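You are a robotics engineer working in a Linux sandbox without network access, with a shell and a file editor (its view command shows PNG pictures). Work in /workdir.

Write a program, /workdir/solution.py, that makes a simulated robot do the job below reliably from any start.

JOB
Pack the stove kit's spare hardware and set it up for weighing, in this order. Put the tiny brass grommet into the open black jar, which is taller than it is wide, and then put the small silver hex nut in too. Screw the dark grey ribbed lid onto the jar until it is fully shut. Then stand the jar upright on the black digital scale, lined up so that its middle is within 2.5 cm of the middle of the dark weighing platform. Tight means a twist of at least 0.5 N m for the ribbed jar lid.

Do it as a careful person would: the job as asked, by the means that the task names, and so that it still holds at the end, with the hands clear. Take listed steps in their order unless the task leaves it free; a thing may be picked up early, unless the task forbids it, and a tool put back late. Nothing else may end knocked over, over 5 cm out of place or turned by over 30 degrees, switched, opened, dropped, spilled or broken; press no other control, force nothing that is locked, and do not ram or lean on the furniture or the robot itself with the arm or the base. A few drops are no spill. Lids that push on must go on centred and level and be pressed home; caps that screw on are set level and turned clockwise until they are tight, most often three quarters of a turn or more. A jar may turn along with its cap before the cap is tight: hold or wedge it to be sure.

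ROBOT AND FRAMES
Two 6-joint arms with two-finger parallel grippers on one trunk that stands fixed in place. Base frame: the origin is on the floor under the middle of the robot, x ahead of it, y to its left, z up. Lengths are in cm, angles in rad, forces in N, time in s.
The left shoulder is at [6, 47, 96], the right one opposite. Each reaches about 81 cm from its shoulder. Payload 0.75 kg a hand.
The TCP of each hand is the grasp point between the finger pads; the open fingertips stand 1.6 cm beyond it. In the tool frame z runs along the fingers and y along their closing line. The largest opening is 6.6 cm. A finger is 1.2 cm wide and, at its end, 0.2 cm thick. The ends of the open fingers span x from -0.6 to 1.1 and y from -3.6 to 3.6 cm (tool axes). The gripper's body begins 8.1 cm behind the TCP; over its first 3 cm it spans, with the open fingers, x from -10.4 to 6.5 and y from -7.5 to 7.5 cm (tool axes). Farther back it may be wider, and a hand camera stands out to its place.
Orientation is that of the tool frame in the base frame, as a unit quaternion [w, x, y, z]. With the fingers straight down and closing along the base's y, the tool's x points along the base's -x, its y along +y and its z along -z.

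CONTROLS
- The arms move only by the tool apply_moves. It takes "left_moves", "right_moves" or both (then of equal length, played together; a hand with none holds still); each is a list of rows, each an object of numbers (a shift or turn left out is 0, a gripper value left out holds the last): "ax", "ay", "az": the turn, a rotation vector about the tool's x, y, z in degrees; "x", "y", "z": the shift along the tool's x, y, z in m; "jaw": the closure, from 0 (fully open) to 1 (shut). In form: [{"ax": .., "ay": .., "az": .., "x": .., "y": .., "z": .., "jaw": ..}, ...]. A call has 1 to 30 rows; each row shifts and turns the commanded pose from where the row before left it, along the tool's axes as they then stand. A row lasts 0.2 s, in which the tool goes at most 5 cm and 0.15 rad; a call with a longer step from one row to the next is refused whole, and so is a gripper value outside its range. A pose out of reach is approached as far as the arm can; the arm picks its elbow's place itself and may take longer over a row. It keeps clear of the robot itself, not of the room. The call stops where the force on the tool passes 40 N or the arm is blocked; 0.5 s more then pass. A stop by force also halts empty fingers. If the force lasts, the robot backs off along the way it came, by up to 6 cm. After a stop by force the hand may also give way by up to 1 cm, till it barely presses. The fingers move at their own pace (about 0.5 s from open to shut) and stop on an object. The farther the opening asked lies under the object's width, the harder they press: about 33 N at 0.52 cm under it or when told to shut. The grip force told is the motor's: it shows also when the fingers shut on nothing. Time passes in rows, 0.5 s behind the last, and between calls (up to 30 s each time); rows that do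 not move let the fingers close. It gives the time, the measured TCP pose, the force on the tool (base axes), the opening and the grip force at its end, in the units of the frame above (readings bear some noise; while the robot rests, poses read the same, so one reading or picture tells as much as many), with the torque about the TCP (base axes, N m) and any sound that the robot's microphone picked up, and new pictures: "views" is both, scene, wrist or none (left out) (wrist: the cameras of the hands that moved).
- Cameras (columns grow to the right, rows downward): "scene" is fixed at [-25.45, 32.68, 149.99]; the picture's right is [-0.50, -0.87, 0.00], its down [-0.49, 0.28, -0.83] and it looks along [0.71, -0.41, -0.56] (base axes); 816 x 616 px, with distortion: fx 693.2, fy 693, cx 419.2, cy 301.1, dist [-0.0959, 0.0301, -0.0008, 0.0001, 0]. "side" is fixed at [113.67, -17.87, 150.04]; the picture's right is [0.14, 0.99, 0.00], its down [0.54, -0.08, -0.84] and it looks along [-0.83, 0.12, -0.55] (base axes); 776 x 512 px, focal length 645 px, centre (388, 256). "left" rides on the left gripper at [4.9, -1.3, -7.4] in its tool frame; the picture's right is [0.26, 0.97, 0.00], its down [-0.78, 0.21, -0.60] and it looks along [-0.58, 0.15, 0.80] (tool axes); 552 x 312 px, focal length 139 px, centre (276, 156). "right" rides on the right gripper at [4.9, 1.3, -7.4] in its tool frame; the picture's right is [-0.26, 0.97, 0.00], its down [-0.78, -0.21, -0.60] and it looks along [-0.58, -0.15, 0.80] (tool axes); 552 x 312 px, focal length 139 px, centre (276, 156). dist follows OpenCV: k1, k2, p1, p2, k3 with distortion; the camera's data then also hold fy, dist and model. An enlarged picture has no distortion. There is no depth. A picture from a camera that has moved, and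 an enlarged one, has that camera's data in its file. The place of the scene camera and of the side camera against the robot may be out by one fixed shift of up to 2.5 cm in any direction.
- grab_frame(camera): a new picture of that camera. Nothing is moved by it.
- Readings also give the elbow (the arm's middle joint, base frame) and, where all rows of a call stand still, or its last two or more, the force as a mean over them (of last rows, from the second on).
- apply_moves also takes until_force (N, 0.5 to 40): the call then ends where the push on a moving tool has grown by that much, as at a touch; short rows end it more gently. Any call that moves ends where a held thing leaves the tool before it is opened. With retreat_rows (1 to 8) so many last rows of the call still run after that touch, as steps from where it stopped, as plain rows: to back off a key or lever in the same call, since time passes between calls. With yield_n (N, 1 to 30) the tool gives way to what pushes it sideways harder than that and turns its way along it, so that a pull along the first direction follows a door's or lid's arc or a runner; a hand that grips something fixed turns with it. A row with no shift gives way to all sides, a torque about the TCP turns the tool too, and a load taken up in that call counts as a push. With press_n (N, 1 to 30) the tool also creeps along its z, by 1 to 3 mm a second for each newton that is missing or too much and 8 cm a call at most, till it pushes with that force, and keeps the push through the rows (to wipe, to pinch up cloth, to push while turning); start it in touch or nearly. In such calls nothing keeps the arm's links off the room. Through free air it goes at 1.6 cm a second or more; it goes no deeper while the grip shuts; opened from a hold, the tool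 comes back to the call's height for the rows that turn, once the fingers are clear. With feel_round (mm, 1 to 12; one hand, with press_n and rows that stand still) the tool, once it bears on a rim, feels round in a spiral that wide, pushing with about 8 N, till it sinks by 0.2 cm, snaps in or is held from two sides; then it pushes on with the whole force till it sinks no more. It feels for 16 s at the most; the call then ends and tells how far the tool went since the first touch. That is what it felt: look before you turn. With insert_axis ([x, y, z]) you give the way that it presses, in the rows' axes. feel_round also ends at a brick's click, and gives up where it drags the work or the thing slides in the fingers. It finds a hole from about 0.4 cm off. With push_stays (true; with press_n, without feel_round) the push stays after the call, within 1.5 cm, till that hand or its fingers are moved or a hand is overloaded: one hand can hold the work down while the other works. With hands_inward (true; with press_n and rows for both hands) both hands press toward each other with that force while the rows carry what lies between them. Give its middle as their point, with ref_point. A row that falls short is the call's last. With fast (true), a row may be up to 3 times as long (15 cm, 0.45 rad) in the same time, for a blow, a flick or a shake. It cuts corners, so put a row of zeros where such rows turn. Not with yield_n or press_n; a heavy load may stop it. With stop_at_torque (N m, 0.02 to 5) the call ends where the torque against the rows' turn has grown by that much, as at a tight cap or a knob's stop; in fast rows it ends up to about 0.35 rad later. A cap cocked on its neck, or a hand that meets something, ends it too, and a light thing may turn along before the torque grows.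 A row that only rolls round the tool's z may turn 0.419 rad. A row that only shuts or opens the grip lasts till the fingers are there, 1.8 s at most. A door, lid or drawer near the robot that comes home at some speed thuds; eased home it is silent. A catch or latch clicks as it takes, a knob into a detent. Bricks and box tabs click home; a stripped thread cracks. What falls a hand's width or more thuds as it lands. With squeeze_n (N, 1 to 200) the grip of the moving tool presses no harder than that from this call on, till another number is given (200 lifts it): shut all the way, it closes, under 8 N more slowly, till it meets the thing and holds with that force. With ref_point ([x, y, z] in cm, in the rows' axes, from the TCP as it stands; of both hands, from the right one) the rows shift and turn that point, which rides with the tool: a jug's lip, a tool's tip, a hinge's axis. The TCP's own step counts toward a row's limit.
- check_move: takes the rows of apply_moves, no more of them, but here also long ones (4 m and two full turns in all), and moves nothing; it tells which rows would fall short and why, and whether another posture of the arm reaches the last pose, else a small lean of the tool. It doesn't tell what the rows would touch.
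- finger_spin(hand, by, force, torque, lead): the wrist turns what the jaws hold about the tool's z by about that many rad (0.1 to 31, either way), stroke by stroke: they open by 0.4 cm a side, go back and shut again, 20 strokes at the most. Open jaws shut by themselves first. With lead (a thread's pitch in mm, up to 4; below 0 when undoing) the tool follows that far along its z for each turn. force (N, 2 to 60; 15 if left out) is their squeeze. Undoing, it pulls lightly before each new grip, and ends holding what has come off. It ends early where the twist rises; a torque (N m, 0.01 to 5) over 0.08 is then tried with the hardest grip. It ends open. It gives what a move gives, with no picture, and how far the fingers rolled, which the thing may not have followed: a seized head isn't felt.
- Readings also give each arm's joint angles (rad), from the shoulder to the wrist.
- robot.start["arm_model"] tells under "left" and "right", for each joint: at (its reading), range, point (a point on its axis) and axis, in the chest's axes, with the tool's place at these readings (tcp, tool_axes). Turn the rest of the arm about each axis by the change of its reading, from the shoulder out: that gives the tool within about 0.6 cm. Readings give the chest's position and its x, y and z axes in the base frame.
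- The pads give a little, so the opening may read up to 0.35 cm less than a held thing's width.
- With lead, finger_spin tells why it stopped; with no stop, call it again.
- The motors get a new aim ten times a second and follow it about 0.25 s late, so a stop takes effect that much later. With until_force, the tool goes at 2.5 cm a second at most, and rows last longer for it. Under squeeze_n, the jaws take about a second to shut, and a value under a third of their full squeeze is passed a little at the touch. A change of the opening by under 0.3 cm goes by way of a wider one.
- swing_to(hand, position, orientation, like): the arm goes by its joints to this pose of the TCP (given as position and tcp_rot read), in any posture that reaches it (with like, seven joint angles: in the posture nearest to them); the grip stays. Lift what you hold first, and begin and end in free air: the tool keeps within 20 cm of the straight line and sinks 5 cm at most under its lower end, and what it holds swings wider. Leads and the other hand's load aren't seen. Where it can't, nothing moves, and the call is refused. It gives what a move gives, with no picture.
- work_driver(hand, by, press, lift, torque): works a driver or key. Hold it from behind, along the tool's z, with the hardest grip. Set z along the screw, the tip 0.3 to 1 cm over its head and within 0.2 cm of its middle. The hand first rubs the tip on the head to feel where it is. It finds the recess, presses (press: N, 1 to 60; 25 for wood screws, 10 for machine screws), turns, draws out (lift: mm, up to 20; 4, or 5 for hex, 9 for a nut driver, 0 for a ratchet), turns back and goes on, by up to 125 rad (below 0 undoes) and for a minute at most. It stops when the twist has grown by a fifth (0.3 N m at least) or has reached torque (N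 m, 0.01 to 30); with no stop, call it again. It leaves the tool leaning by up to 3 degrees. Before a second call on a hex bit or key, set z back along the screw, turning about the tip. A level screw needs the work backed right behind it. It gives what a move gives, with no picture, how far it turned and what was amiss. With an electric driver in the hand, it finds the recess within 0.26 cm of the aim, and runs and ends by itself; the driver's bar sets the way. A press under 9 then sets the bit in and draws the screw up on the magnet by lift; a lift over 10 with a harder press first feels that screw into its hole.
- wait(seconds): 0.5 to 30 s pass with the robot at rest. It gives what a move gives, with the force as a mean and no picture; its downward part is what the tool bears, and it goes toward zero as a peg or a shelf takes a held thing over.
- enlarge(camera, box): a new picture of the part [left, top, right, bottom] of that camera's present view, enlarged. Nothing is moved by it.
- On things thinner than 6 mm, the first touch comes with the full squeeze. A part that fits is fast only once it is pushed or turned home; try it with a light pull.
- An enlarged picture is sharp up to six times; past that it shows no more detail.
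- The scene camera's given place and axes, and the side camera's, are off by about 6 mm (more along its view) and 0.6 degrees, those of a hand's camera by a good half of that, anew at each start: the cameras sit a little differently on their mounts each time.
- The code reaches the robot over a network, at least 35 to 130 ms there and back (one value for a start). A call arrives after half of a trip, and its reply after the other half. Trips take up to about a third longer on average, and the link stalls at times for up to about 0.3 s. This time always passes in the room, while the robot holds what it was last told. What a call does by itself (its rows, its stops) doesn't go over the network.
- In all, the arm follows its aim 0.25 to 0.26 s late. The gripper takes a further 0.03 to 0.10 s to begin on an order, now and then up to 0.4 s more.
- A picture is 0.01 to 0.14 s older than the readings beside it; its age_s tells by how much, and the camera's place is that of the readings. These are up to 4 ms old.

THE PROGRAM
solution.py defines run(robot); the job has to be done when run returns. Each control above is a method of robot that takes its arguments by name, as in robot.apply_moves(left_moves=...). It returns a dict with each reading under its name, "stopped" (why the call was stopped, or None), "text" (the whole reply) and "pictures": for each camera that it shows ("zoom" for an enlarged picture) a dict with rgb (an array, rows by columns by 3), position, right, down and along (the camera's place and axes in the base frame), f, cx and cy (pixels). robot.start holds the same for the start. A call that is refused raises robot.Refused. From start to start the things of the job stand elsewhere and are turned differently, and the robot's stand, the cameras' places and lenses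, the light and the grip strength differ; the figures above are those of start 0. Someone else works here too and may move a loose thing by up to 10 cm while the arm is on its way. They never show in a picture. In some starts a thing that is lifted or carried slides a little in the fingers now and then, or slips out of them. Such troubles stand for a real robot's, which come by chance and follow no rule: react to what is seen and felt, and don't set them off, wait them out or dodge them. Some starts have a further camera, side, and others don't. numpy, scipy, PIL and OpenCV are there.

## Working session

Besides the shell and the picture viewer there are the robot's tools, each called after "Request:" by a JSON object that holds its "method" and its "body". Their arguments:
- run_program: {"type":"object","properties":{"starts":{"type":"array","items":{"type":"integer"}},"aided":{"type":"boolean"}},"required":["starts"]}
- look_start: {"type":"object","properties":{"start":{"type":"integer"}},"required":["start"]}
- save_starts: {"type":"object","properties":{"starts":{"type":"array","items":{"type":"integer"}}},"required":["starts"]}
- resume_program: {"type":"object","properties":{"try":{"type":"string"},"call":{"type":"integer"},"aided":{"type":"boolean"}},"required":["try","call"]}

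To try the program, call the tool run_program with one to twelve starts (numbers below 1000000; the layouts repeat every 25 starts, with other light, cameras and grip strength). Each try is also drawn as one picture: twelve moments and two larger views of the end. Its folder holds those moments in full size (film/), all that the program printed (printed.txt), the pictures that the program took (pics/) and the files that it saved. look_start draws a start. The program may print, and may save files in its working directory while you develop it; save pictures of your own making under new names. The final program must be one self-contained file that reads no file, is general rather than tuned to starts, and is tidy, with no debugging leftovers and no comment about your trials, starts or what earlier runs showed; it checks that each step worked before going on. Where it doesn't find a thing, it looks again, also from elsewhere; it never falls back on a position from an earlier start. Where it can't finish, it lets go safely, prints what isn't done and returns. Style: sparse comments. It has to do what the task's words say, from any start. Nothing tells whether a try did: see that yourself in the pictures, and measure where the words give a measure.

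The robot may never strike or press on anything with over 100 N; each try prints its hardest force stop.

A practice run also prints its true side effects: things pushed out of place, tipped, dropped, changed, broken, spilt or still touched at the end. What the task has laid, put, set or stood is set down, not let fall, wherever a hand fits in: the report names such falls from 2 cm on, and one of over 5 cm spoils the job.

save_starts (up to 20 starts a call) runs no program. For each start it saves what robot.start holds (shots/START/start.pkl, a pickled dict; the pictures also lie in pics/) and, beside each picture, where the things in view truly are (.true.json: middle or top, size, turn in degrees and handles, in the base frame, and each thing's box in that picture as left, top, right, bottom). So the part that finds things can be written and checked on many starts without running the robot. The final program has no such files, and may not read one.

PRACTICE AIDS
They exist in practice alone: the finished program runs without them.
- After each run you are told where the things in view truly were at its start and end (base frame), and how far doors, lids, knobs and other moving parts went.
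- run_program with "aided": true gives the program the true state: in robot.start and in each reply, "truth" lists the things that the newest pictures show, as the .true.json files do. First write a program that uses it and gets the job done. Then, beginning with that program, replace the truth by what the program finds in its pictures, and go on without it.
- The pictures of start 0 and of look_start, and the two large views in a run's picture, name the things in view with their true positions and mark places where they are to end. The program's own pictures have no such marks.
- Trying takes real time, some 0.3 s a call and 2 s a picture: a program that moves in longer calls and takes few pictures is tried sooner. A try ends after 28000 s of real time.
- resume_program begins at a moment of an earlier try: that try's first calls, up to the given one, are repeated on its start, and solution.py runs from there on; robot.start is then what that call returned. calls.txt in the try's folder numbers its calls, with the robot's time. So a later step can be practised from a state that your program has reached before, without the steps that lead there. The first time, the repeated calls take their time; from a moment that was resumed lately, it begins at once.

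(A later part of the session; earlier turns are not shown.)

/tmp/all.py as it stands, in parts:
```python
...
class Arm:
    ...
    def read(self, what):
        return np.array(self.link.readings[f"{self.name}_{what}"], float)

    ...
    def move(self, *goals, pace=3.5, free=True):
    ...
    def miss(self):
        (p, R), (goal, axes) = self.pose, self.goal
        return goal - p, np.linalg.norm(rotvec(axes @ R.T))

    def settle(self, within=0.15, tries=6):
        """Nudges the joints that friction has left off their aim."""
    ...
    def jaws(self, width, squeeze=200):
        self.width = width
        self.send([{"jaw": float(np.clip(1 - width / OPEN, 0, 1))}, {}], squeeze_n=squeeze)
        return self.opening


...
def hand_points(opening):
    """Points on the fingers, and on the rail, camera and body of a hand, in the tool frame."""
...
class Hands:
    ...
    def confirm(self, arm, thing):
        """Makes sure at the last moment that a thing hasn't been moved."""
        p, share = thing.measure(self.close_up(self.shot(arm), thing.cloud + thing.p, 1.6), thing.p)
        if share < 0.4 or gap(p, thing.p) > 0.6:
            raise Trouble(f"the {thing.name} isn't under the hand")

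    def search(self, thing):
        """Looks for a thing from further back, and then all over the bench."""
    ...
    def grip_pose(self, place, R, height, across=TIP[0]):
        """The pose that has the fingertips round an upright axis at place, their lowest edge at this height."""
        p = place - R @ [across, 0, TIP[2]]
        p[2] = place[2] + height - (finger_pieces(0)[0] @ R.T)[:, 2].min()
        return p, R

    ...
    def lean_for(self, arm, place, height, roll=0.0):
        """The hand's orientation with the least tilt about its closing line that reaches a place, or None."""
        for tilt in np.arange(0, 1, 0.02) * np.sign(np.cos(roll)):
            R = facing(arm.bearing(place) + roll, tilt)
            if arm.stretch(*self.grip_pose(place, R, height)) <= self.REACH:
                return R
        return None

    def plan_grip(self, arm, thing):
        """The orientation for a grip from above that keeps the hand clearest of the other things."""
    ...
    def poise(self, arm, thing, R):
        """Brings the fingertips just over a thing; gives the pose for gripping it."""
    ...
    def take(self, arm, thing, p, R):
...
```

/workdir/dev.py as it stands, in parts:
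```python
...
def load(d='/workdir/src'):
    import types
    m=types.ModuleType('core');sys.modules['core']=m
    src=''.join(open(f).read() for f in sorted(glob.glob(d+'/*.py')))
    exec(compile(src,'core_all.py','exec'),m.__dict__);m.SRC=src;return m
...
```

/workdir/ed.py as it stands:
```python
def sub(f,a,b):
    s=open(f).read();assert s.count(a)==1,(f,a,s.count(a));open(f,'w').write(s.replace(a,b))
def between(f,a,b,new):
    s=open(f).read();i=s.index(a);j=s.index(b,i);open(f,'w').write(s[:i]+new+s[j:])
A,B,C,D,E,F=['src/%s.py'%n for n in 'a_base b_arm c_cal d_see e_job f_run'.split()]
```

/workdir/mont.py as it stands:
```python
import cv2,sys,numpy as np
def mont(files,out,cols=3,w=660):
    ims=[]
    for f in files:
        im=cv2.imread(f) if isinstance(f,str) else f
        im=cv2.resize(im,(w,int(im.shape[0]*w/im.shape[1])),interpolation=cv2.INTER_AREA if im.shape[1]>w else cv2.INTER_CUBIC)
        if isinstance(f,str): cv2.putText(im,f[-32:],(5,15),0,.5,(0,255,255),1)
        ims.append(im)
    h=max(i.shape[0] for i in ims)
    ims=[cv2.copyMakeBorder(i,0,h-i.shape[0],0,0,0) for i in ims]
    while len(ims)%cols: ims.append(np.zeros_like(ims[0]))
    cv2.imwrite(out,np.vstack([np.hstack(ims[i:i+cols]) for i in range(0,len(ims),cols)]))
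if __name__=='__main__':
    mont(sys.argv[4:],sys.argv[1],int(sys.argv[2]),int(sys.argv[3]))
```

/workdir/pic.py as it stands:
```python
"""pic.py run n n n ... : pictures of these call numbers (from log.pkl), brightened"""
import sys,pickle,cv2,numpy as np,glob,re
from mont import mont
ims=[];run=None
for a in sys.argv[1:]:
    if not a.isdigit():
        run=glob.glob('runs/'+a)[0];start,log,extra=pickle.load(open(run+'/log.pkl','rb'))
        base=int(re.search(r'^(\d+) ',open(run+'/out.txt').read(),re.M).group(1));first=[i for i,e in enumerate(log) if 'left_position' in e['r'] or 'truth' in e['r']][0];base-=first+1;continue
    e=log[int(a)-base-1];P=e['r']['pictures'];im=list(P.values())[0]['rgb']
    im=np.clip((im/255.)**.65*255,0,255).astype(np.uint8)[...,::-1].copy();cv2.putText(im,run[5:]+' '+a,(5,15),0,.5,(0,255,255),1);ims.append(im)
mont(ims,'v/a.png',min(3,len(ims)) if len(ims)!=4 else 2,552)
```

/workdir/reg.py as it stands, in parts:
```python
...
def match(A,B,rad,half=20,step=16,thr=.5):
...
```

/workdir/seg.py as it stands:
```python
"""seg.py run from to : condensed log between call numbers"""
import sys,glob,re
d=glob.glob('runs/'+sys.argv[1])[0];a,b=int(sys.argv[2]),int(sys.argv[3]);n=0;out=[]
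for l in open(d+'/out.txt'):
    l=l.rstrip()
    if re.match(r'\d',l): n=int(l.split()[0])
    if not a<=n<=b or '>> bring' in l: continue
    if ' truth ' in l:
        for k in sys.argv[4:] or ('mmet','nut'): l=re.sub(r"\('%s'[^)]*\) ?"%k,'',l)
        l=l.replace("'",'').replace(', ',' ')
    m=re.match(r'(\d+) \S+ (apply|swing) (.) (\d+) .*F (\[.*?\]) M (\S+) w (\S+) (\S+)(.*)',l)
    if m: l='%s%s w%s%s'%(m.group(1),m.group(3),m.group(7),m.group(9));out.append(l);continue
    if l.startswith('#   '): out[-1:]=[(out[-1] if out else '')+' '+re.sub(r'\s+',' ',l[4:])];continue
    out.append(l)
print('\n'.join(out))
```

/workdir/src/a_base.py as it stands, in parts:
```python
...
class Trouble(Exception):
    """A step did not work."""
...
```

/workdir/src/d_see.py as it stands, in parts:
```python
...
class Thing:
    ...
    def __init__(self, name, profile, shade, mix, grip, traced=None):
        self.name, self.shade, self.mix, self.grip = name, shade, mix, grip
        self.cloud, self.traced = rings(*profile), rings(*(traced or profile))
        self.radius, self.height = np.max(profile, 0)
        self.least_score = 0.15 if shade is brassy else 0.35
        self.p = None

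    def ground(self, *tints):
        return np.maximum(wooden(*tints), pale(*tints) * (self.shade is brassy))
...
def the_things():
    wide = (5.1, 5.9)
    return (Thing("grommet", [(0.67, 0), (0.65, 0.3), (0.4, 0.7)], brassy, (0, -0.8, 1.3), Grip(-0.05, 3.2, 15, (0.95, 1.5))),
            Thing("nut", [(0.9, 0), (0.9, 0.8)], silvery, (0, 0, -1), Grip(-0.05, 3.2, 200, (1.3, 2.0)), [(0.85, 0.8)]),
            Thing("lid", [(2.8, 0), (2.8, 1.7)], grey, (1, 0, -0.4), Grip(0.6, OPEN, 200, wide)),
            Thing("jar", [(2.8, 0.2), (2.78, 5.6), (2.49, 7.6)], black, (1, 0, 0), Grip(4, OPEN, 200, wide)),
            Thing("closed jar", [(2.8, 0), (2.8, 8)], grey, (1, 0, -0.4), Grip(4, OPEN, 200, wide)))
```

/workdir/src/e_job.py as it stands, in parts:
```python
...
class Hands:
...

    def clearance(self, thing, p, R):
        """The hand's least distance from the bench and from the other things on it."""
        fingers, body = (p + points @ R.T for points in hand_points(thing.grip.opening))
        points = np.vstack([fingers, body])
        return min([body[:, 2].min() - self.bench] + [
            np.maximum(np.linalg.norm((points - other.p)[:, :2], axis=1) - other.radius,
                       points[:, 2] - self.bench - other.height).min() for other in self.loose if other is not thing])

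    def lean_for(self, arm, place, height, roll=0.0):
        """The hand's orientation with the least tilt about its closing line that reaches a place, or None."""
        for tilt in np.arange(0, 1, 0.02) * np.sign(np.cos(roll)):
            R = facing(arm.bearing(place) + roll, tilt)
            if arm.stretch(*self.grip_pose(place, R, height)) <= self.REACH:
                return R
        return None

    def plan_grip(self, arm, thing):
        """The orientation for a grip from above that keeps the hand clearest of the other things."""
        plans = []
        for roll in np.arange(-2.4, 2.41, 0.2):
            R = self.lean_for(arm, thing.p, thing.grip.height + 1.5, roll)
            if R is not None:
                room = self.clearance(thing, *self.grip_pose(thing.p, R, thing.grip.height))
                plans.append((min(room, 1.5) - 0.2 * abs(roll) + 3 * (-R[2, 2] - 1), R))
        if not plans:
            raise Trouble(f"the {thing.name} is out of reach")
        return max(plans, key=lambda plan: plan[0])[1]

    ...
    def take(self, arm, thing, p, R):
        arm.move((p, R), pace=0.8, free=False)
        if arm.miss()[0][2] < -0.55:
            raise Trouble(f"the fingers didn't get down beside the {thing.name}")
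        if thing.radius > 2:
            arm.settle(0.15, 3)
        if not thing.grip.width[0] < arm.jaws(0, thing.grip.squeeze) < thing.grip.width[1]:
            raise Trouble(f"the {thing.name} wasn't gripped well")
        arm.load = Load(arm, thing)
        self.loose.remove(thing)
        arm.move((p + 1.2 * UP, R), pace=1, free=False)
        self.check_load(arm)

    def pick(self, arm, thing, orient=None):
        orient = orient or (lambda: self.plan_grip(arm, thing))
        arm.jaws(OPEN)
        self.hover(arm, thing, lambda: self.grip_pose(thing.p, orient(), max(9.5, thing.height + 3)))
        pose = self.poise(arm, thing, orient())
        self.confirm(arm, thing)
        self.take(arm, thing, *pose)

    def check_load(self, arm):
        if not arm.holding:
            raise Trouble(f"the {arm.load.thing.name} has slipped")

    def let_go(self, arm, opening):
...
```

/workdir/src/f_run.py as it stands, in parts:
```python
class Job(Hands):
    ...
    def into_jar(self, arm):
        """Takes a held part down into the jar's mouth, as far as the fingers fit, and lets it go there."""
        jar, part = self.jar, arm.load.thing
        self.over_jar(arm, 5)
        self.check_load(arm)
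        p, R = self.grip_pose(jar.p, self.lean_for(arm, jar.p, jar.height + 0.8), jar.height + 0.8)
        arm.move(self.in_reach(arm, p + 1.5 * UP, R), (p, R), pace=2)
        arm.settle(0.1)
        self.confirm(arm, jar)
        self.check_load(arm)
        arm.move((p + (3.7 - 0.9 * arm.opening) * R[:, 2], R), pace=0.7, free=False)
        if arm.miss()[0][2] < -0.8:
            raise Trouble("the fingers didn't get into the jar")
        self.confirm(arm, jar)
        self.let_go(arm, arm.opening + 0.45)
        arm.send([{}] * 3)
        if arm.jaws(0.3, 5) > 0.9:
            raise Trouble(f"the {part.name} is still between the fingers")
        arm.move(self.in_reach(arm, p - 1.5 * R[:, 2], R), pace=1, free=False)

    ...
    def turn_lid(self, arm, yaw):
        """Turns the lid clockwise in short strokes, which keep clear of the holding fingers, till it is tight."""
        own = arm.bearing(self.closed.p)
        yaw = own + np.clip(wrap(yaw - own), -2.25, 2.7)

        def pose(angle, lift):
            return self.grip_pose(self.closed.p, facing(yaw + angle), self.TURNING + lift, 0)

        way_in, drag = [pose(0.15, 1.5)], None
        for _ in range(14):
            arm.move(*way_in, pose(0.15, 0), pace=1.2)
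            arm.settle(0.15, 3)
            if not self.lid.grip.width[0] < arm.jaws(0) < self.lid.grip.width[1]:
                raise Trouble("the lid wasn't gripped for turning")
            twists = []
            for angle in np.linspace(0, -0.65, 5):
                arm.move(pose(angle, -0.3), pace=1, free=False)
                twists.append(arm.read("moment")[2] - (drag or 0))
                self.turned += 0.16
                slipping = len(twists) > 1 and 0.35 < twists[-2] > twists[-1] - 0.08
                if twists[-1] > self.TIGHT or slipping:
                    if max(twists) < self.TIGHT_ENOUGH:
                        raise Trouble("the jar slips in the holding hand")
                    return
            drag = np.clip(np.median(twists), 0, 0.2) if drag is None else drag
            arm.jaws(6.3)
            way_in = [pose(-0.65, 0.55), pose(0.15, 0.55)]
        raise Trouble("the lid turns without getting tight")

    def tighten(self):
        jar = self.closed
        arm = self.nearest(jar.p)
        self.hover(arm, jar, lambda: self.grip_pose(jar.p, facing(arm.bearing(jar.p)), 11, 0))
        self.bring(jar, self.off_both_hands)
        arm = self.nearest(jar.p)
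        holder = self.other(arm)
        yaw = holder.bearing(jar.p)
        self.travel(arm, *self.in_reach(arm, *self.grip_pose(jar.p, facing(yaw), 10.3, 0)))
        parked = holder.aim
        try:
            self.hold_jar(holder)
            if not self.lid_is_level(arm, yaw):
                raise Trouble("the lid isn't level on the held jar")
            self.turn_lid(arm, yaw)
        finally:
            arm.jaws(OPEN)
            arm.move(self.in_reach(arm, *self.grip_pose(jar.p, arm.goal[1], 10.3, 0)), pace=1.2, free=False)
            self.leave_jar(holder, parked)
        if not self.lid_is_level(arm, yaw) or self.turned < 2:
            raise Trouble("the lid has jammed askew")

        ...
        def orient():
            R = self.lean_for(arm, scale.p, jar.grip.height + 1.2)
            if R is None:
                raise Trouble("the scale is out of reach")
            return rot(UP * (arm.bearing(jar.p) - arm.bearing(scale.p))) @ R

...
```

View /workdir/v/a.png

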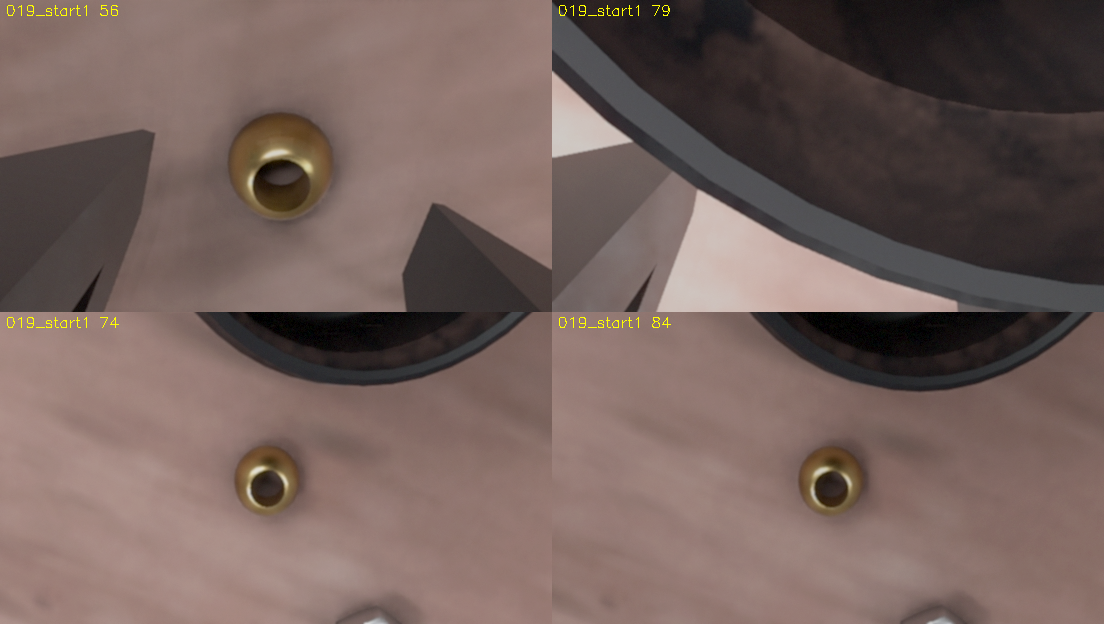

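```bash
cd /workdir && cat > solution.py <<'EOF'
import pickle
def run(robot):
    start,log,extra=pickle.load(open('/workdir/runs/019_start1/log.pkl','rb'))
    def show(r):
        print(r['time_s'],r['left_position'],r['left_gripper_width'],r['left_grip_force'],r['stopped'])
    def truth():
        T=robot.grab_frame(camera='scene')['truth'];T=T.get('things',T) if isinstance(T,dict) else T
        print([(t['name'],t['centre'],t['tilt']) for t in T if t['name'] in('brass grommet',)])
    k=dict(log[57]['k']);k['squeeze_n']=5
    show(robot.apply_moves(**k));truth()
    show(robot.apply_moves(**log[58]['k']));truth()
    show(robot.apply_moves(left_moves=[{'z':-0.01}]*4));truth()
    show(robot.wait(seconds=5));truth()
EOF
```

```text
(no output)
```

Request:
{"method": "resume_program", "body": {"try": "019_start1", "call": 57, "aided": true}}

```text
start 1: the program ran to its end; ended at 125 s after 8 calls; force stops 0; side effects: grommet is still touched; picture: runs/020_start1/film.png
truly, at the start (base frame, cm): brass grommet middle [37.1, 25.9, 86.4], turned -154.0 degrees; black parts jar middle [33.3, 11.6, 89.8], turned 14.0 degrees; nut middle [26.0, 7.6, 86.4], turned 92.0 degrees; scale platform top [62.2, 19.0, 87.8], turned -90.0 degrees; shallow black cup middle [52.8, 36.6, 87.1], turned -90.0 degrees; aluminium heat sheet middle [59.4, 43.0, 86.1], turned -90.0 degrees; aluminium pot middle [61.1, 36.3, 89.1], turned -90.0 degrees; scale power button middle [54.2, 23.3, 87.6], slid to -0.0 (shut 0.0, open 0.2); small mesh pot stand middle [63.9, 46.8, 88.0], turned -62.0 degrees; thermometer probe middle [75.6, 32.2, 98.1], turned -90.0 degrees; scale tare button middle [54.2, 14.7, 87.6], slid to -0.0 (shut 0.0, open 0.2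); black digital scale middle [60.0, 19.0, 86.9], turned -90.0 degrees; clear water bottle middle [75.2, 32.9, 95.8], turned -90.0 degrees; sponge middle [54.0, -26.5, 87.6]; ribbed jar lid middle [43.0, 8.0, 86.8], turned -90.0 degrees; flat brown burner middle [71.5, 53.5, 86.7], turned -30.0 degrees
truly, at the end (base frame, cm): brass grommet middle [37.0, 26.0, 90.9], turned -154.0 degrees; black parts jar middle [33.3, 11.6, 89.8], turned 14.0 degrees; nut middle [26.0, 7.6, 86.4], turned 92.0 degrees; scale platform top [62.2, 19.0, 87.8], turned -90.0 degrees; scale power button middle [54.2, 23.3, 87.6], slid to -0.0 (shut 0.0, open 0.2); ribbed jar lid middle [43.0, 8.0, 86.8], turned -90.0 degrees; shallow black cup middle [52.8, 36.6, 87.1], turned -90.0 degrees; scale tare button middle [54.2, 14.7, 87.6], slid to -0.0 (shut 0.0, open 0.2); black digital scale middle [60.0, 19.0, 86.9], turned -90.0 degrees; aluminium pot middle [61.1, 36.3, 89.1], turned -90.0 degrees; aluminium heat sheet middle [59.4, 43.0, 86.1], turned -90.0 degrees; white bottle cap middle [64.0, 5.5, 86.7], turned -90.0 degrees; small mesh pot stand middle [63.9, 46.8, 88.0], turned -62.0 degrees; sponge middle [54.0, -26.5, 87.6]; dark weighing dish middle [75.3, 21.9, 87.5], turned -90.0 degrees; clear water bottle middle [75.2, 32.9, 95.8], turned -90.0 degrees
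truly, parts that move: scale power button slides from 0 (shut) to 2 (open) mm: -0 at the start, -0 to -0 on the way, -0 at the end; scale tare button slides from 0 (shut) to 2 (open) mm: -0 at the start, -0 to -0 on the way, -0 at the end; thermometer power button slides from 0 (shut) to 2 (open) mm: -0 at the start, -0 to -0 on the way, -0 at the end; thermometer unit button slides from 0 (shut) to 2 (open) mm: -0 at the start, -0 to -0 on the way, -0 at the end
115.4 [37.39, 26.05, 87.67] 1.25 6.6 None
[('brass grommet', [37.1, 25.9, 86.4], 2)]
117.2 [37.26, 26.15, 88.74] 1.25 6.3 None
[('brass grommet', [37.0, 26.0, 87.5], 1)]
118.8 [37.2, 26.15, 91.9] 1.25 6.7 None
[('brass grommet', [36.9, 26.0, 90.7], 2)]
124.6 [37.3, 26.11, 92.1] 1.24 6.9 None
[('brass grommet', [37.0, 26.0, 90.9], 2)]
```

```bash
cd /workdir && cat > t_op.py <<'EOF'
import sys,glob,re
for d in sorted(sum((glob.glob('runs/'+a) for a in sys.argv[1:]),[])):
  for part,key in (('grommet','mmet'),('nut','nut')):
    on=False;out=[]
    for l in open(d+'/out.txt'):
        if l.startswith('# >> take') and part in l: on=True;out.append('|')
        if l.startswith('# >> put_in') or l.startswith('# >> set_lid'): on=False
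        if on:
            m=re.search(r' w (\S+) (\S+)',l)
            if m and float(m.group(2))>2 and (out[-1]!=m.group(1)): out.append(m.group(1))
            m=re.search(r"\('%s', \[(.*?)\], \S+, (\S+)\)"%key,l)
            if m: out.append('t'+m.group(2))
    print(d[5:],part,' '.join(out))
EOF
python3 t_op.py '019*' '018*' | sort -k2,2 -s | cut -c1-150
```

```text
018_start10 grommet | 1.2 1.15 t8 1.15 t8 1.15 t8 t180 t180
018_start11 grommet | 1.17 t3 1.17 t3 1.17 t3 t0 t0
018_start15 grommet | 1.19 t4 1.19 t3 1.19 t3 t0 t0
018_start8 grommet | 1.18 t2 1.18 t2 1.18 t2 t0 t0
019_start0 grommet | 1.19 t3 1.19 t4 1.19 t4 t0 t0
019_start1 grommet | 1.17 0.0
019_start12 grommet | 1.14 1.08 t0 1.08 t0 1.08 t0 t0 t0
019_start13 grommet | 1.16 1.15 t7 1.15 t6 1.15 t7 t0 t0
019_start15 grommet | 1.18 t3 1.18 t0 1.18 t0 t0 t0
019_start16 grommet | 1.16 t3 1.16 t1 1.16 t1 t0 t0
019_start17 grommet | 1.19 t8 1.19 t8 1.19 t8 t103 t103
019_start18 grommet | 1.24 t5 1.24 t5 1.24 t5 t0 t0
019_start19 grommet | 1.15 1.2 t16 1.17 t14 1.17 t14 t0 t0
019_start2 grommet | 1.21 t4 1.21 t4 1.21 t4 t0 t0
019_start24 grommet | 1.23 1.17 t20 1.17 1.16 t14 1.16 t14 t0 t0
019_start7 grommet | 1.2 t2 1.2 t2 1.2 t2 t0 t0
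018_start10 nut | 1.53 t1 1.53 t1 1.53 t0 t180 t180
018_start11 nut | 1.7 t0 1.7 t0 1.7 t0 t90 t90
018_start15 nut | 1.53 t3 1.53 t0 1.53 t0 t46 t46
018_start8 nut | 1.56 t1 1.55 t1 1.55 t1 t90 t90
019_start0 nut | 1.73 t0 1.73 t0 1.73 t0 t90 t90
019_start1 nut 
019_start12 nut | 1.56 t1 1.56 t1 1.56 t0 t1 t1
019_start13 nut | 1.56 t0 1.56 t0 1.56 t0 t0 t0
019_start15 nut | 1.74 t1 1.74 t3 1.74 t0 1.74 t0 t9 t9
019_start16 nut | 1.58 1.54 t1 1.54 t3 1.54 t1 1.54 t1 t37 t37
019_start17 nut | 1.73 t1 1.73 t0 1.73 t0 1.73 t0 t180 t180
019_start18 nut | 1.54 t1 1.54 t0 1.54 t0 t0 t0
019_start19 nut | 1.52 t0 1.52 t1 1.52 t0 t90 t90
019_start2 nut | 1.69 t1 1.69 t0 1.69 t0 t35 t35
019_start24 nut | 1.74 t0 1.74 t0 1.74 t0 t0 t0
019_start7 nut | 1.74 t1 1.74 t1 1.74 t1 1.74 t1 t35 t35
```

```bash
cd /workdir && for d in runs/018* runs/019*; do echo -n "${d#runs/} "; python3 - $d <<'EOF'
import sys,re,pickle
L=open(sys.argv[1]+'/out.txt').read().split('\n')
z=pickle.load(open(sys.argv[1]+'/log.pkl','rb'))[2]['z']
o=['bench %.2f'%z]
for i,l in enumerate(L):
    if l.startswith('# >> take') and ('grommet' in l or 'nut' in l):
        o.append(l.split()[4]+' tilt '+l.split()[-1]+' F'+re.search(r'F (\[.*?\])',L[i+1]).group(1)+' '+re.search(r'(\S+) ?\] \S+ h',L[i+2]).group(1))
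print(' | '.join(o))
EOF
done; python3 pic.py 019_start12 $(grep -A12 ">> into_jar" runs/019_start12/out.txt | grep -m1 truth | cut -d' ' -f1) 019_start24 $(grep -A12 ">> into_jar" runs/019_start24/out.txt | grep -m1 truth | cut -d' ' -f1)  019_start18 $(grep -A12 ">> into_jar" runs/019_start18/out.txt | grep -m1 truth | cut -d' ' -f1)
```

```text
018_start10 bench 86.27 | grommet tilt 0.00) F[5.8, -3.0, 0.4] 0.05 | nut tilt 0.00) F[9.0, -12.7, 5.3] -0.02
018_start11 bench 85.70 | grommet tilt 0.00) F[-2.0, -0.2, -0.5] -0.03 | nut tilt 0.00) F[-1.9, 2.3, -1.3] -0.1
018_start15 bench 85.70 | grommet tilt 0.00) F[-1.3, -2.5, 1.5] -0.13 | nut tilt 0.00) F[1.9, 5.9, 4.2] -0.21
018_start8 019_start0 bench 86.03 | grommet tilt 0.00) F[1.4, -2.2, 4.3] -0.14 | nut tilt 0.00) F[-5.9, 9.3, -2.2] -0.09
019_start1 bench 86.19 | grommet tilt 0.00) F[-4.7, 4.3, -3.7] -0.01
019_start12 bench 86.17 | grommet tilt 0.00) F[7.6, -3.0, 0.4] 0.04 | nut tilt 0.00) F[4.3, -7.6, 1.1] -0.13
019_start13 bench 85.91 | grommet tilt 0.00) F[-1.6, 1.0, -1.1] -0.04 | nut tilt 0.00) F[0.4, -1.0, 2.1] -0.06
019_start15 bench 85.58 | grommet tilt 0.00) F[-2.3, -4.9, -1.5] -0.18 | nut tilt 0.00) F[4.0, 5.4, 10.9] -0.28
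019_start16 bench 86.22 | grommet tilt 0.00) F[6.3, -4.8, 0.6] -0.11 | nut tilt 0.00) F[-0.6, 2.3, -0.3] -0.12
019_start17 bench 85.97 | grommet tilt 0.00) F[-3.5, 1.5, -3.6] 0.04 | nut tilt 0.00) F[5.0, -6.1, 5.2] -0.12
019_start18 bench 85.87 | grommet tilt 0.00) F[11.9, -2.5, 6.2] -0.06 | nut tilt 0.00) F[-1.5, 1.7, -0.6] -0.12
019_start19 bench 86.12 | grommet tilt 0.00) F[-5.6, 3.6, -1.6] -0.05 | nut tilt 0.00) F[-0.9, 4.4, -2.4] -0.07
019_start2 bench 85.75 | grommet tilt 0.00) F[1.7, -0.9, 4.7] -0.1 | nut tilt 0.00) F[5.7, -10.0, 2.2] -0.18
019_start24 019_start7 bench 85.80 | grommet tilt 0.00) F[-2.4, 1.3, -1.7] -0.11 | nut tilt 0.00) F[0.2, -2.4, 1.1] -0.12Traceback (most recent call last):
  File "<stdin>", line 7, in <module>
AttributeError: 'NoneType' object has no attribute 'group'
Traceback (most recent call last):
  File "<stdin>", line 7, in <module>
AttributeError: 'NoneType' object has no attribute 'group'
```

```bash
cd /workdir && cat > t_slide.py <<'EOF'
import sys,glob,re
for d in sorted(sum((glob.glob('runs/'+a) for a in sys.argv[1:]),[])):
    o=[];w=False
    for l in open(d+'/out.txt'):
        m=re.match(r'# trace (\d+) \[(.*)\] (\S+)',l)
        if m and len(m.group(2).split())==4: o.append('lid %s [%s]'%(m.group(1),' '.join('%.2f'%float(x) for x in m.group(2).split())))
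        if l.startswith('# lowered'): o.append('low '+l.split()[2])
        if l.startswith('# >> weigh'): w=True
        m=re.search(r"\(' jar', \[(.*?)\], \S+, (\S+)\)",l)
        if w and m and float(m.group(1).split(',')[2])>92: o.append('jar %s t%s'%(m.group(1).split(',')[2],m.group(2)))
    print(d[5:],' '.join(o)[:230])
EOF
python3 t_slide.py '016*' '017*' '018*' '019*'
```

```text
016_start20 low 0.074 lid 145 [0.09 0.01 0.03 0.01] low 0.129
016_start3 low -0.027 lid 153 [0.00 -0.00 0.11 -0.01] low 0.243
016_start4 lid 132 [0.06 -0.00 0.06 -0.01] low 0.271 jar  93.4 t1 low -0.089
016_start5 lid 127 [-0.02 0.00 0.11 -0.00] low 1.041 lid 142 [0.01 0.00 0.00 0.05] low 0.032 jar  93.2 t0 low -0.201
016_start6 low -0.061 lid 152 [-0.02 0.02 -0.00 0.01] low 0.432 jar  92.5 t0 low -0.02
016_start9 lid 131 [-0.03 0.02 -0.05 -0.03] low 0.013
017_start14 low 0.01 lid 152 [-0.00 0.01 0.04 -0.01] low 0.04 jar  93.0 t0 low -0.171
017_start15 lid 132 [-0.06 0.01 -0.15 -0.01] low 0.759 lid 147 [-0.00 -0.00 -0.05 0.20] low 1.083 lid 162 [-0.01 -0.01 -0.06 0.12] low 0.238
017_start20 low 0.028 lid 150 [-0.12 0.02 0.01 0.01] low 0.335 jar  92.5 t0 low 0.048
017_start21 lid 126 [0.05 0.02 0.11 0.00] low 0.003 jar  92.3 t1 low -0.075
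017_start23 low 0.013 lid 159 [-0.14 0.01 -0.00 0.01] low 0.06 jar  92.6 t0 low -0.012
017_start3 low 0.016 lid 159 [-0.09 -0.01 -0.02 -0.01] low 0.388 jar  92.9 t0 low 0.119
017_start8 low 0.01 low 0.057 lid 201 [0.01 0.01 0.11 -0.01] low 0.197 jar  93.0 t0 low 0.239
017_start9 lid 131 [-0.03 0.01 0.03 -0.02] low 0.775 lid 143 [0.06 -0.01 -0.04 0.13] low -0.135 jar  92.2 t0 low 0.321
018_start10 low 0.01 lid 145 [-0.05 0.01 0.06 -0.01] low -0.071 jar  92.9 t0 low 0.007
018_start11 lid 131 [0.01 0.00 0.10 0.00] low 0.078 jar  92.9 t0 low -0.299
018_start15 lid 125 [-0.06 0.02 -0.18 -0.00] low 0.364 jar  92.9 t1 low -0.013 jar  92.7 t1 low 0.015 jar  92.7 t1 low -0.033 jar  92.8 t1 low -0.062 jar  92.7 t1 low -0.039 jar  93.1 t1 low -0.078 jar  92.5 t1 low -0.016 jar  92.8 t1 low -0.
018_start8 low -0.056 lid 167 [-0.09 0.01 -0.09 -0.01] low 1.032 lid 184 [-0.01 0.00 0.01 0.00] low -0.07 jar  92.8 t0 low 0.043
019_start0 lid 131 [-0.05 -0.01 -0.10 -0.00] low 0.003 jar  92.4 t1 low 0.289
019_start1 
019_start12 lid 131 [-0.14 0.01 0.11 -0.01] low -0.012 jar  92.5 t0 low 0.977
019_start13 low -0.082 lid 145 [0.01 -0.00 0.12 -0.01] low 0.023 jar  93.2 t0 low -0.147
019_start15 lid 139 [0.03 0.01 -0.09 -0.01] low 0.178 jar  93.1 t0 low 0.181
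019_start16 lid 145 [-0.01 0.03 0.04 -0.01] low -0.018 jar  92.8 t0 low -0.007
019_start17 low 0.024 lid 151 [0.07 -0.01 0.21 -0.01] low 0.077 jar  93.1 t1 low -0.348
019_start18 lid 125 [-0.13 0.01 0.04 -0.01] low 0.078 jar  93.2 t0 low -0.001
019_start19 lid 133 [0.01 0.03 0.11 0.00] low -0.061 jar  92.7 t1 low 0.337
019_start2 lid 145 [-0.07 0.00 0.12 -0.01] low 0.124 jar  93.1 t0 low -0.249
019_start24 low 0.073 lid 149 [-0.08 0.00 0.08 -0.01] low 0.914 lid 163 [0.02 0.01 -0.01 0.09] low -0.059 jar  92.7 t0 low 0.104
019_start7 low 0.055 lid 158 [0.14 -0.00 -0.02 0.02] low 0.038 jar  93.0 t0 low -0.045
```

```bash
cd /workdir && python3 seg.py 019_start12 228 251 | cut -c1-200; sed -n '/>> carry left \[47/,/>> jar_on_scale/p' runs/019_start12/out.txt | grep -v "^#" | cut -c1-120
```

```text
228l w6.58
229l w6.58 miss [-0.18 -0.13 0.05] 0.004 h 12.756 q5 0.752
230 truth ( jar [32.7 16.8 89.8] 82.0 0) ( lid [32.7 16.8 93.1] -2.0 0)
# cand closed jar [32.4 17. ] 0.87 [54.2 33. ] 0.49
# trace 231 [ 0.345 -0.446 -0.194] 0.738
232l w6.58
233l w6.58 miss [-0.02 0.01 -0.12] 0.003 h 10.623 q5 0.686 settled [-0.02 0.01 -0.12] 0.003
# >> confirm left closed jar
234 truth ( jar [32.7 16.8 89.8] 82.0 0) ( lid [32.7 16.8 93.1] -2.0 0)
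# trace 235 [-0.071 -0.016 -0.089] 0.773
# >> take left closed jar [32.33 17.02 91.97] R(yaw -0.85 tilt 0.46)
236l w6.58 miss [ 0.16 -0. -0.07] 0.007 h 5.88 q5 0.518
237l w6.58 settled [ 0. -0.12 -0.08] 0.005
238l w5.33
239l w5.34 miss [ 0.08 -0.05 -0.04] 0.004 h 7.05 q5 0.559
# >> carry left [47.   14.42 87.97] [62.   14.4  87.97]
240l w5.34 miss [ 0.24 -0.13 -0.57] 0.003 h 9.473 q5 1.075
241 truth ( jar [61.6 14.5 92.5] 103.0 0) ( lid [61.6 14.5 95.7] 20.0 0)
# clear True
# >> set_down left [62.   14.4  87.97]
242l w5.34 miss [ 0.01 0.05 -0.86] 0.013 h 9.362 q5 1.059
243l w5.34 settled [-0.08 0.15 -0.18] 0.008
# >> lower left [62.   14.4  87.97] 0.400
244l w5.34 miss [-0.18 0.16 -0.54] 0.014 h 8.649 q5 1.044
245l w5.34 miss [-0.27 0.21 -0.88] 0.022 h 8.684 q5 1.033
# lowered 0.977
246l w6.61
247l w6.61 miss [-0.18 0.21 -0.11] 0.009 h 13.314 q5 1.089
# >> jar_on_scale left
248 truth ( jar [62.1 14.2 91.6] 103.0 0) ( lid [62.1 14.2 94.9] 20.0 0)
# trace 248 [-0.326  0.206] 0.658
# >> look_at_scale left
249l w6.61 miss [-0.06 0.06 0.16] 0.004 h 16.639 q5 1.283
250 truth ( jar [62.1 14.2 91.6] 103.0 0) ( lid [62.1 14.2 94.9] 20.0 0)
# scale True [62.   14.4  87.97] -0.002
# CHECKPOINT 6 call 250 time 383.7
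# >> stand_clear
251l w6.61 miss [-0.06 -0.07 -0.24] 0.007 h 24.24 q5 1.691
# PRINT The job is done.
# real 694.232
240 372.2 apply l 20  [61.11, 14.04, 96.0] F [-21.3, 12.4, -7.4] M 0.01 w 5.34 25.8
241 truth ('mmet', [61.4, 14.4, 89.4], -79.0, 0) (' jar', [61.6, 14.5, 92.5], 103.0, 0) ('nut', [62.6, 14.5, 89.9], 98.0
242 373.6 apply l 4  [61.35, 13.85, 95.97] F [-26.5, 16.9, -6.7] M 0.04 w 5.34 25.5
243 375.0 apply l 4  [61.43, 13.79, 95.23] F [-20.7, 13.1, -6.6] M 0.0 w 5.34 26.1
244 376.3 apply l 4  [61.53, 13.74, 95.16] F [-17.4, 10.4, -4.6] M -0.02 w 5.34 26.1
245 377.7 apply l 4  [61.59, 13.69, 95.13] F [-14.4, 8.6, -3.0] M -0.04 w 5.34 26.4
246 378.9 apply l 2  [61.55, 13.72, 95.12] F [-1.2, -0.1, 0.4] M 0.05 w 6.61 0.0
247 381.0 apply l 8  [61.53, 13.76, 99.82] F [1.0, -1.2, 0.1] M 0.01 w 6.61 0.0
```

```bash
cd /workdir && cat > e3.py <<'EOF'
from ed import *
sub(D,'Grip(-0.05, 3.2, 15, (0.95, 1.5))','Grip(-0.3, 3.2, 8, (0.5, 1.5))')
sub(D,'Grip(-0.05, 3.2, 200, (1.3, 2.0))','Grip(-0.3, 3.2, 8, (0.6, 2.0))')
sub(D,'        self.p = None\n\n    def ground','        self.p, self.missed = None, 0\n\n    def ground')
between(E,'    def clearance(self, thing, p, R):','    def lean_for','''    def room(self, thing, points):
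        """The least distance of some points from the other things on the bench."""
        return min((np.maximum(np.linalg.norm((points - other.p)[:, :2], axis=1) - other.radius,
                               points[:, 2] - self.bench - other.height).min()
                    for other in self.loose if other is not thing), default=np.inf)

    def clearance(self, thing, p, R):
        fingers, body = (p + points @ R.T for points in hand_points(thing.grip.opening))
        return min(body[:, 2].min() - self.bench, self.room(thing, np.vstack([fingers, body])))

    def in_sight(self, arm, thing, p, R):
        return self.room(thing, np.linspace(p + R @ arm.mount[0], thing.p + thing.height * UP, 20)) > 0.6

''')
between(E,'    def plan_grip(self, arm, thing):','        if not plans:','''    def plan_grip(self, arm, thing):
        """The orientation for a grip from above that keeps the hand and its view clearest of the other things."""
        plans, favoured = [], (0, 0, 1.2, -1.2)[thing.missed % 4]
        for roll in np.arange(-2.4, 2.41, 0.2):
            R = self.lean_for(arm, thing.p, thing.grip.height + 1.5, roll)
            if R is not None:
                pose = self.grip_pose(thing.p, R, thing.grip.height)
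                clear = min(self.clearance(thing, *pose), 1.5) + 0.5 * self.in_sight(arm, thing, *pose)
                plans.append((clear - 0.2 * abs(roll - favoured) + 3 * (-R[2, 2] - 1), R))
''')
between(E,'''        arm.move((p, R), pace=0.8, free=False)
        if arm.miss()''','        if not thing.grip.width[0] <','''        arm.move((p, R), pace=0.8, free=False)
        lag = -arm.miss()[0][2]
        if lag > 0.55 - min(thing.grip.height, 0):
            raise Trouble(f"the fingers didn't get down beside the {thing.name}")
        if thing.radius > 2:
            arm.settle(0.15, 3)
        elif lag > 0.2:
            # Small parts are pinched with the fingertips on the bench, but not pressing on it.
            p = p + (lag - 0.15) * UP
            arm.move((p, R), free=False)
''')
between(E,'''        pose = self.poise(arm, thing, orient())
''','    def check_load','''        pose = self.poise(arm, thing, orient())
        thing.missed += 1
        if self.in_sight(arm, thing, *arm.pose):
            self.confirm(arm, thing)
        self.take(arm, thing, *pose)
        thing.missed = 0

''')
between(F,'        way_in, drag = [pose(0.15, 1.5)], None','    def tighten','''        way_in, drag, slips = [pose(0.15, 1.5)], None, []
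        for _ in range(14):
            arm.move(*way_in, pose(0.15, 0), pace=1.2)
            arm.settle(0.15, 3)
            if not self.lid.grip.width[0] < arm.jaws(0) < self.lid.grip.width[1]:
                raise Trouble("the lid wasn't gripped for turning")
            twists = []
            for angle in np.linspace(0, -0.65, 5):
                arm.move(pose(angle, -0.3), pace=1, free=False)
                twists.append(arm.read("moment")[2] - (drag or 0))
                self.turned += 0.16
                if twists[-1] > self.TIGHT:
                    return
                if len(twists) > 1 and 0.35 < twists[-2] > twists[-1] - 0.08:
                    slips.append(max(twists))
                    break
            if len(slips) > 1:
                if max(slips) < self.TIGHT_ENOUGH:
                    raise Trouble("the jar slips in the holding hand")
                return
            drag = np.clip(np.median(twists), 0, 0.2) if drag is None else drag
            arm.jaws(6.3)
            way_in = [pose(angle, 0.55), pose(0.15, 0.55)]
        raise Trouble("the lid turns without getting tight")

''')
EOF
python3 e3.py; cat > solution.py <<'EOF'
import sys; sys.path.insert(0,'/workdir')
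import dev
def run(robot): dev.run(robot)
EOF
cp solution.py stub.py; python3 -c "import dev;dev.load()"; grep -n "holding" src/*.py | head -20
```

```text
src/b_arm.py:59:    def holding(self):
src/e_job.py:262:        if not arm.holding:
src/e_job.py:331:            if arm.holding:
src/f_run.py:67:            if arm.holding or gap(arm.pose[0], jar.p) > 6:
src/f_run.py:137:    def holding_pose(self, holder, place, back, height, tilt=1.257):
src/f_run.py:144:        start = self.holding_pose(holder, place, 12, 16, 1.53)
src/f_run.py:147:        holder.move(self.holding_pose(holder, place, 6.5, 6), pace=2.5)
src/f_run.py:152:            raise Trouble("the holding hand doesn't see the jar")
src/f_run.py:154:        holder.move(self.holding_pose(holder, place, 3.5, 4.6), pace=1.5)
src/f_run.py:156:        holder.move(self.holding_pose(holder, place, -0.55, 4.6), pace=1.2, free=False)
src/f_run.py:167:            holder.move(self.holding_pose(holder, place, 10, 16, 1.53), pace=2.5)
src/f_run.py:171:        """Turns the lid clockwise in short strokes, which keep clear of the holding fingers, till it is tight."""
src/f_run.py:196:                    raise Trouble("the jar slips in the holding hand")
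```

```bash
cd /workdir && python3 - <<'EOF'
from ed import *
sub(F,'if arm.jaws(0.3, 5) > 0.9:','if arm.jaws(0.3, 5) > 0.55:')
EOF
grep -h "squeeze\|w 0\.[0-9]* " runs/019_start0/out.txt | head -5
```

```text
72 124.8 apply l 2  [34.78, 13.66, 93.13] F [3.1, -3.7, -1.3] M 0.02 w 0.42 0.1
73 127.0 apply l 8  [34.78, 13.68, 97.3] F [-3.3, 2.2, -4.0] M -0.01 w 0.42 0.1
74 128.3 apply l 4  [34.79, 13.67, 98.6] F [-4.2, 4.8, -4.6] M 0.01 w 0.42 0.1
75 130.5 apply l 8  [37.54, 10.38, 101.19] F [-7.2, 7.9, -6.5] M -0.03 w 0.42 0.0
104 160.9 apply l 2  [34.84, 13.53, 93.7] F [2.8, -3.6, 0.3] M -0.01 w 0.22 0.0
```

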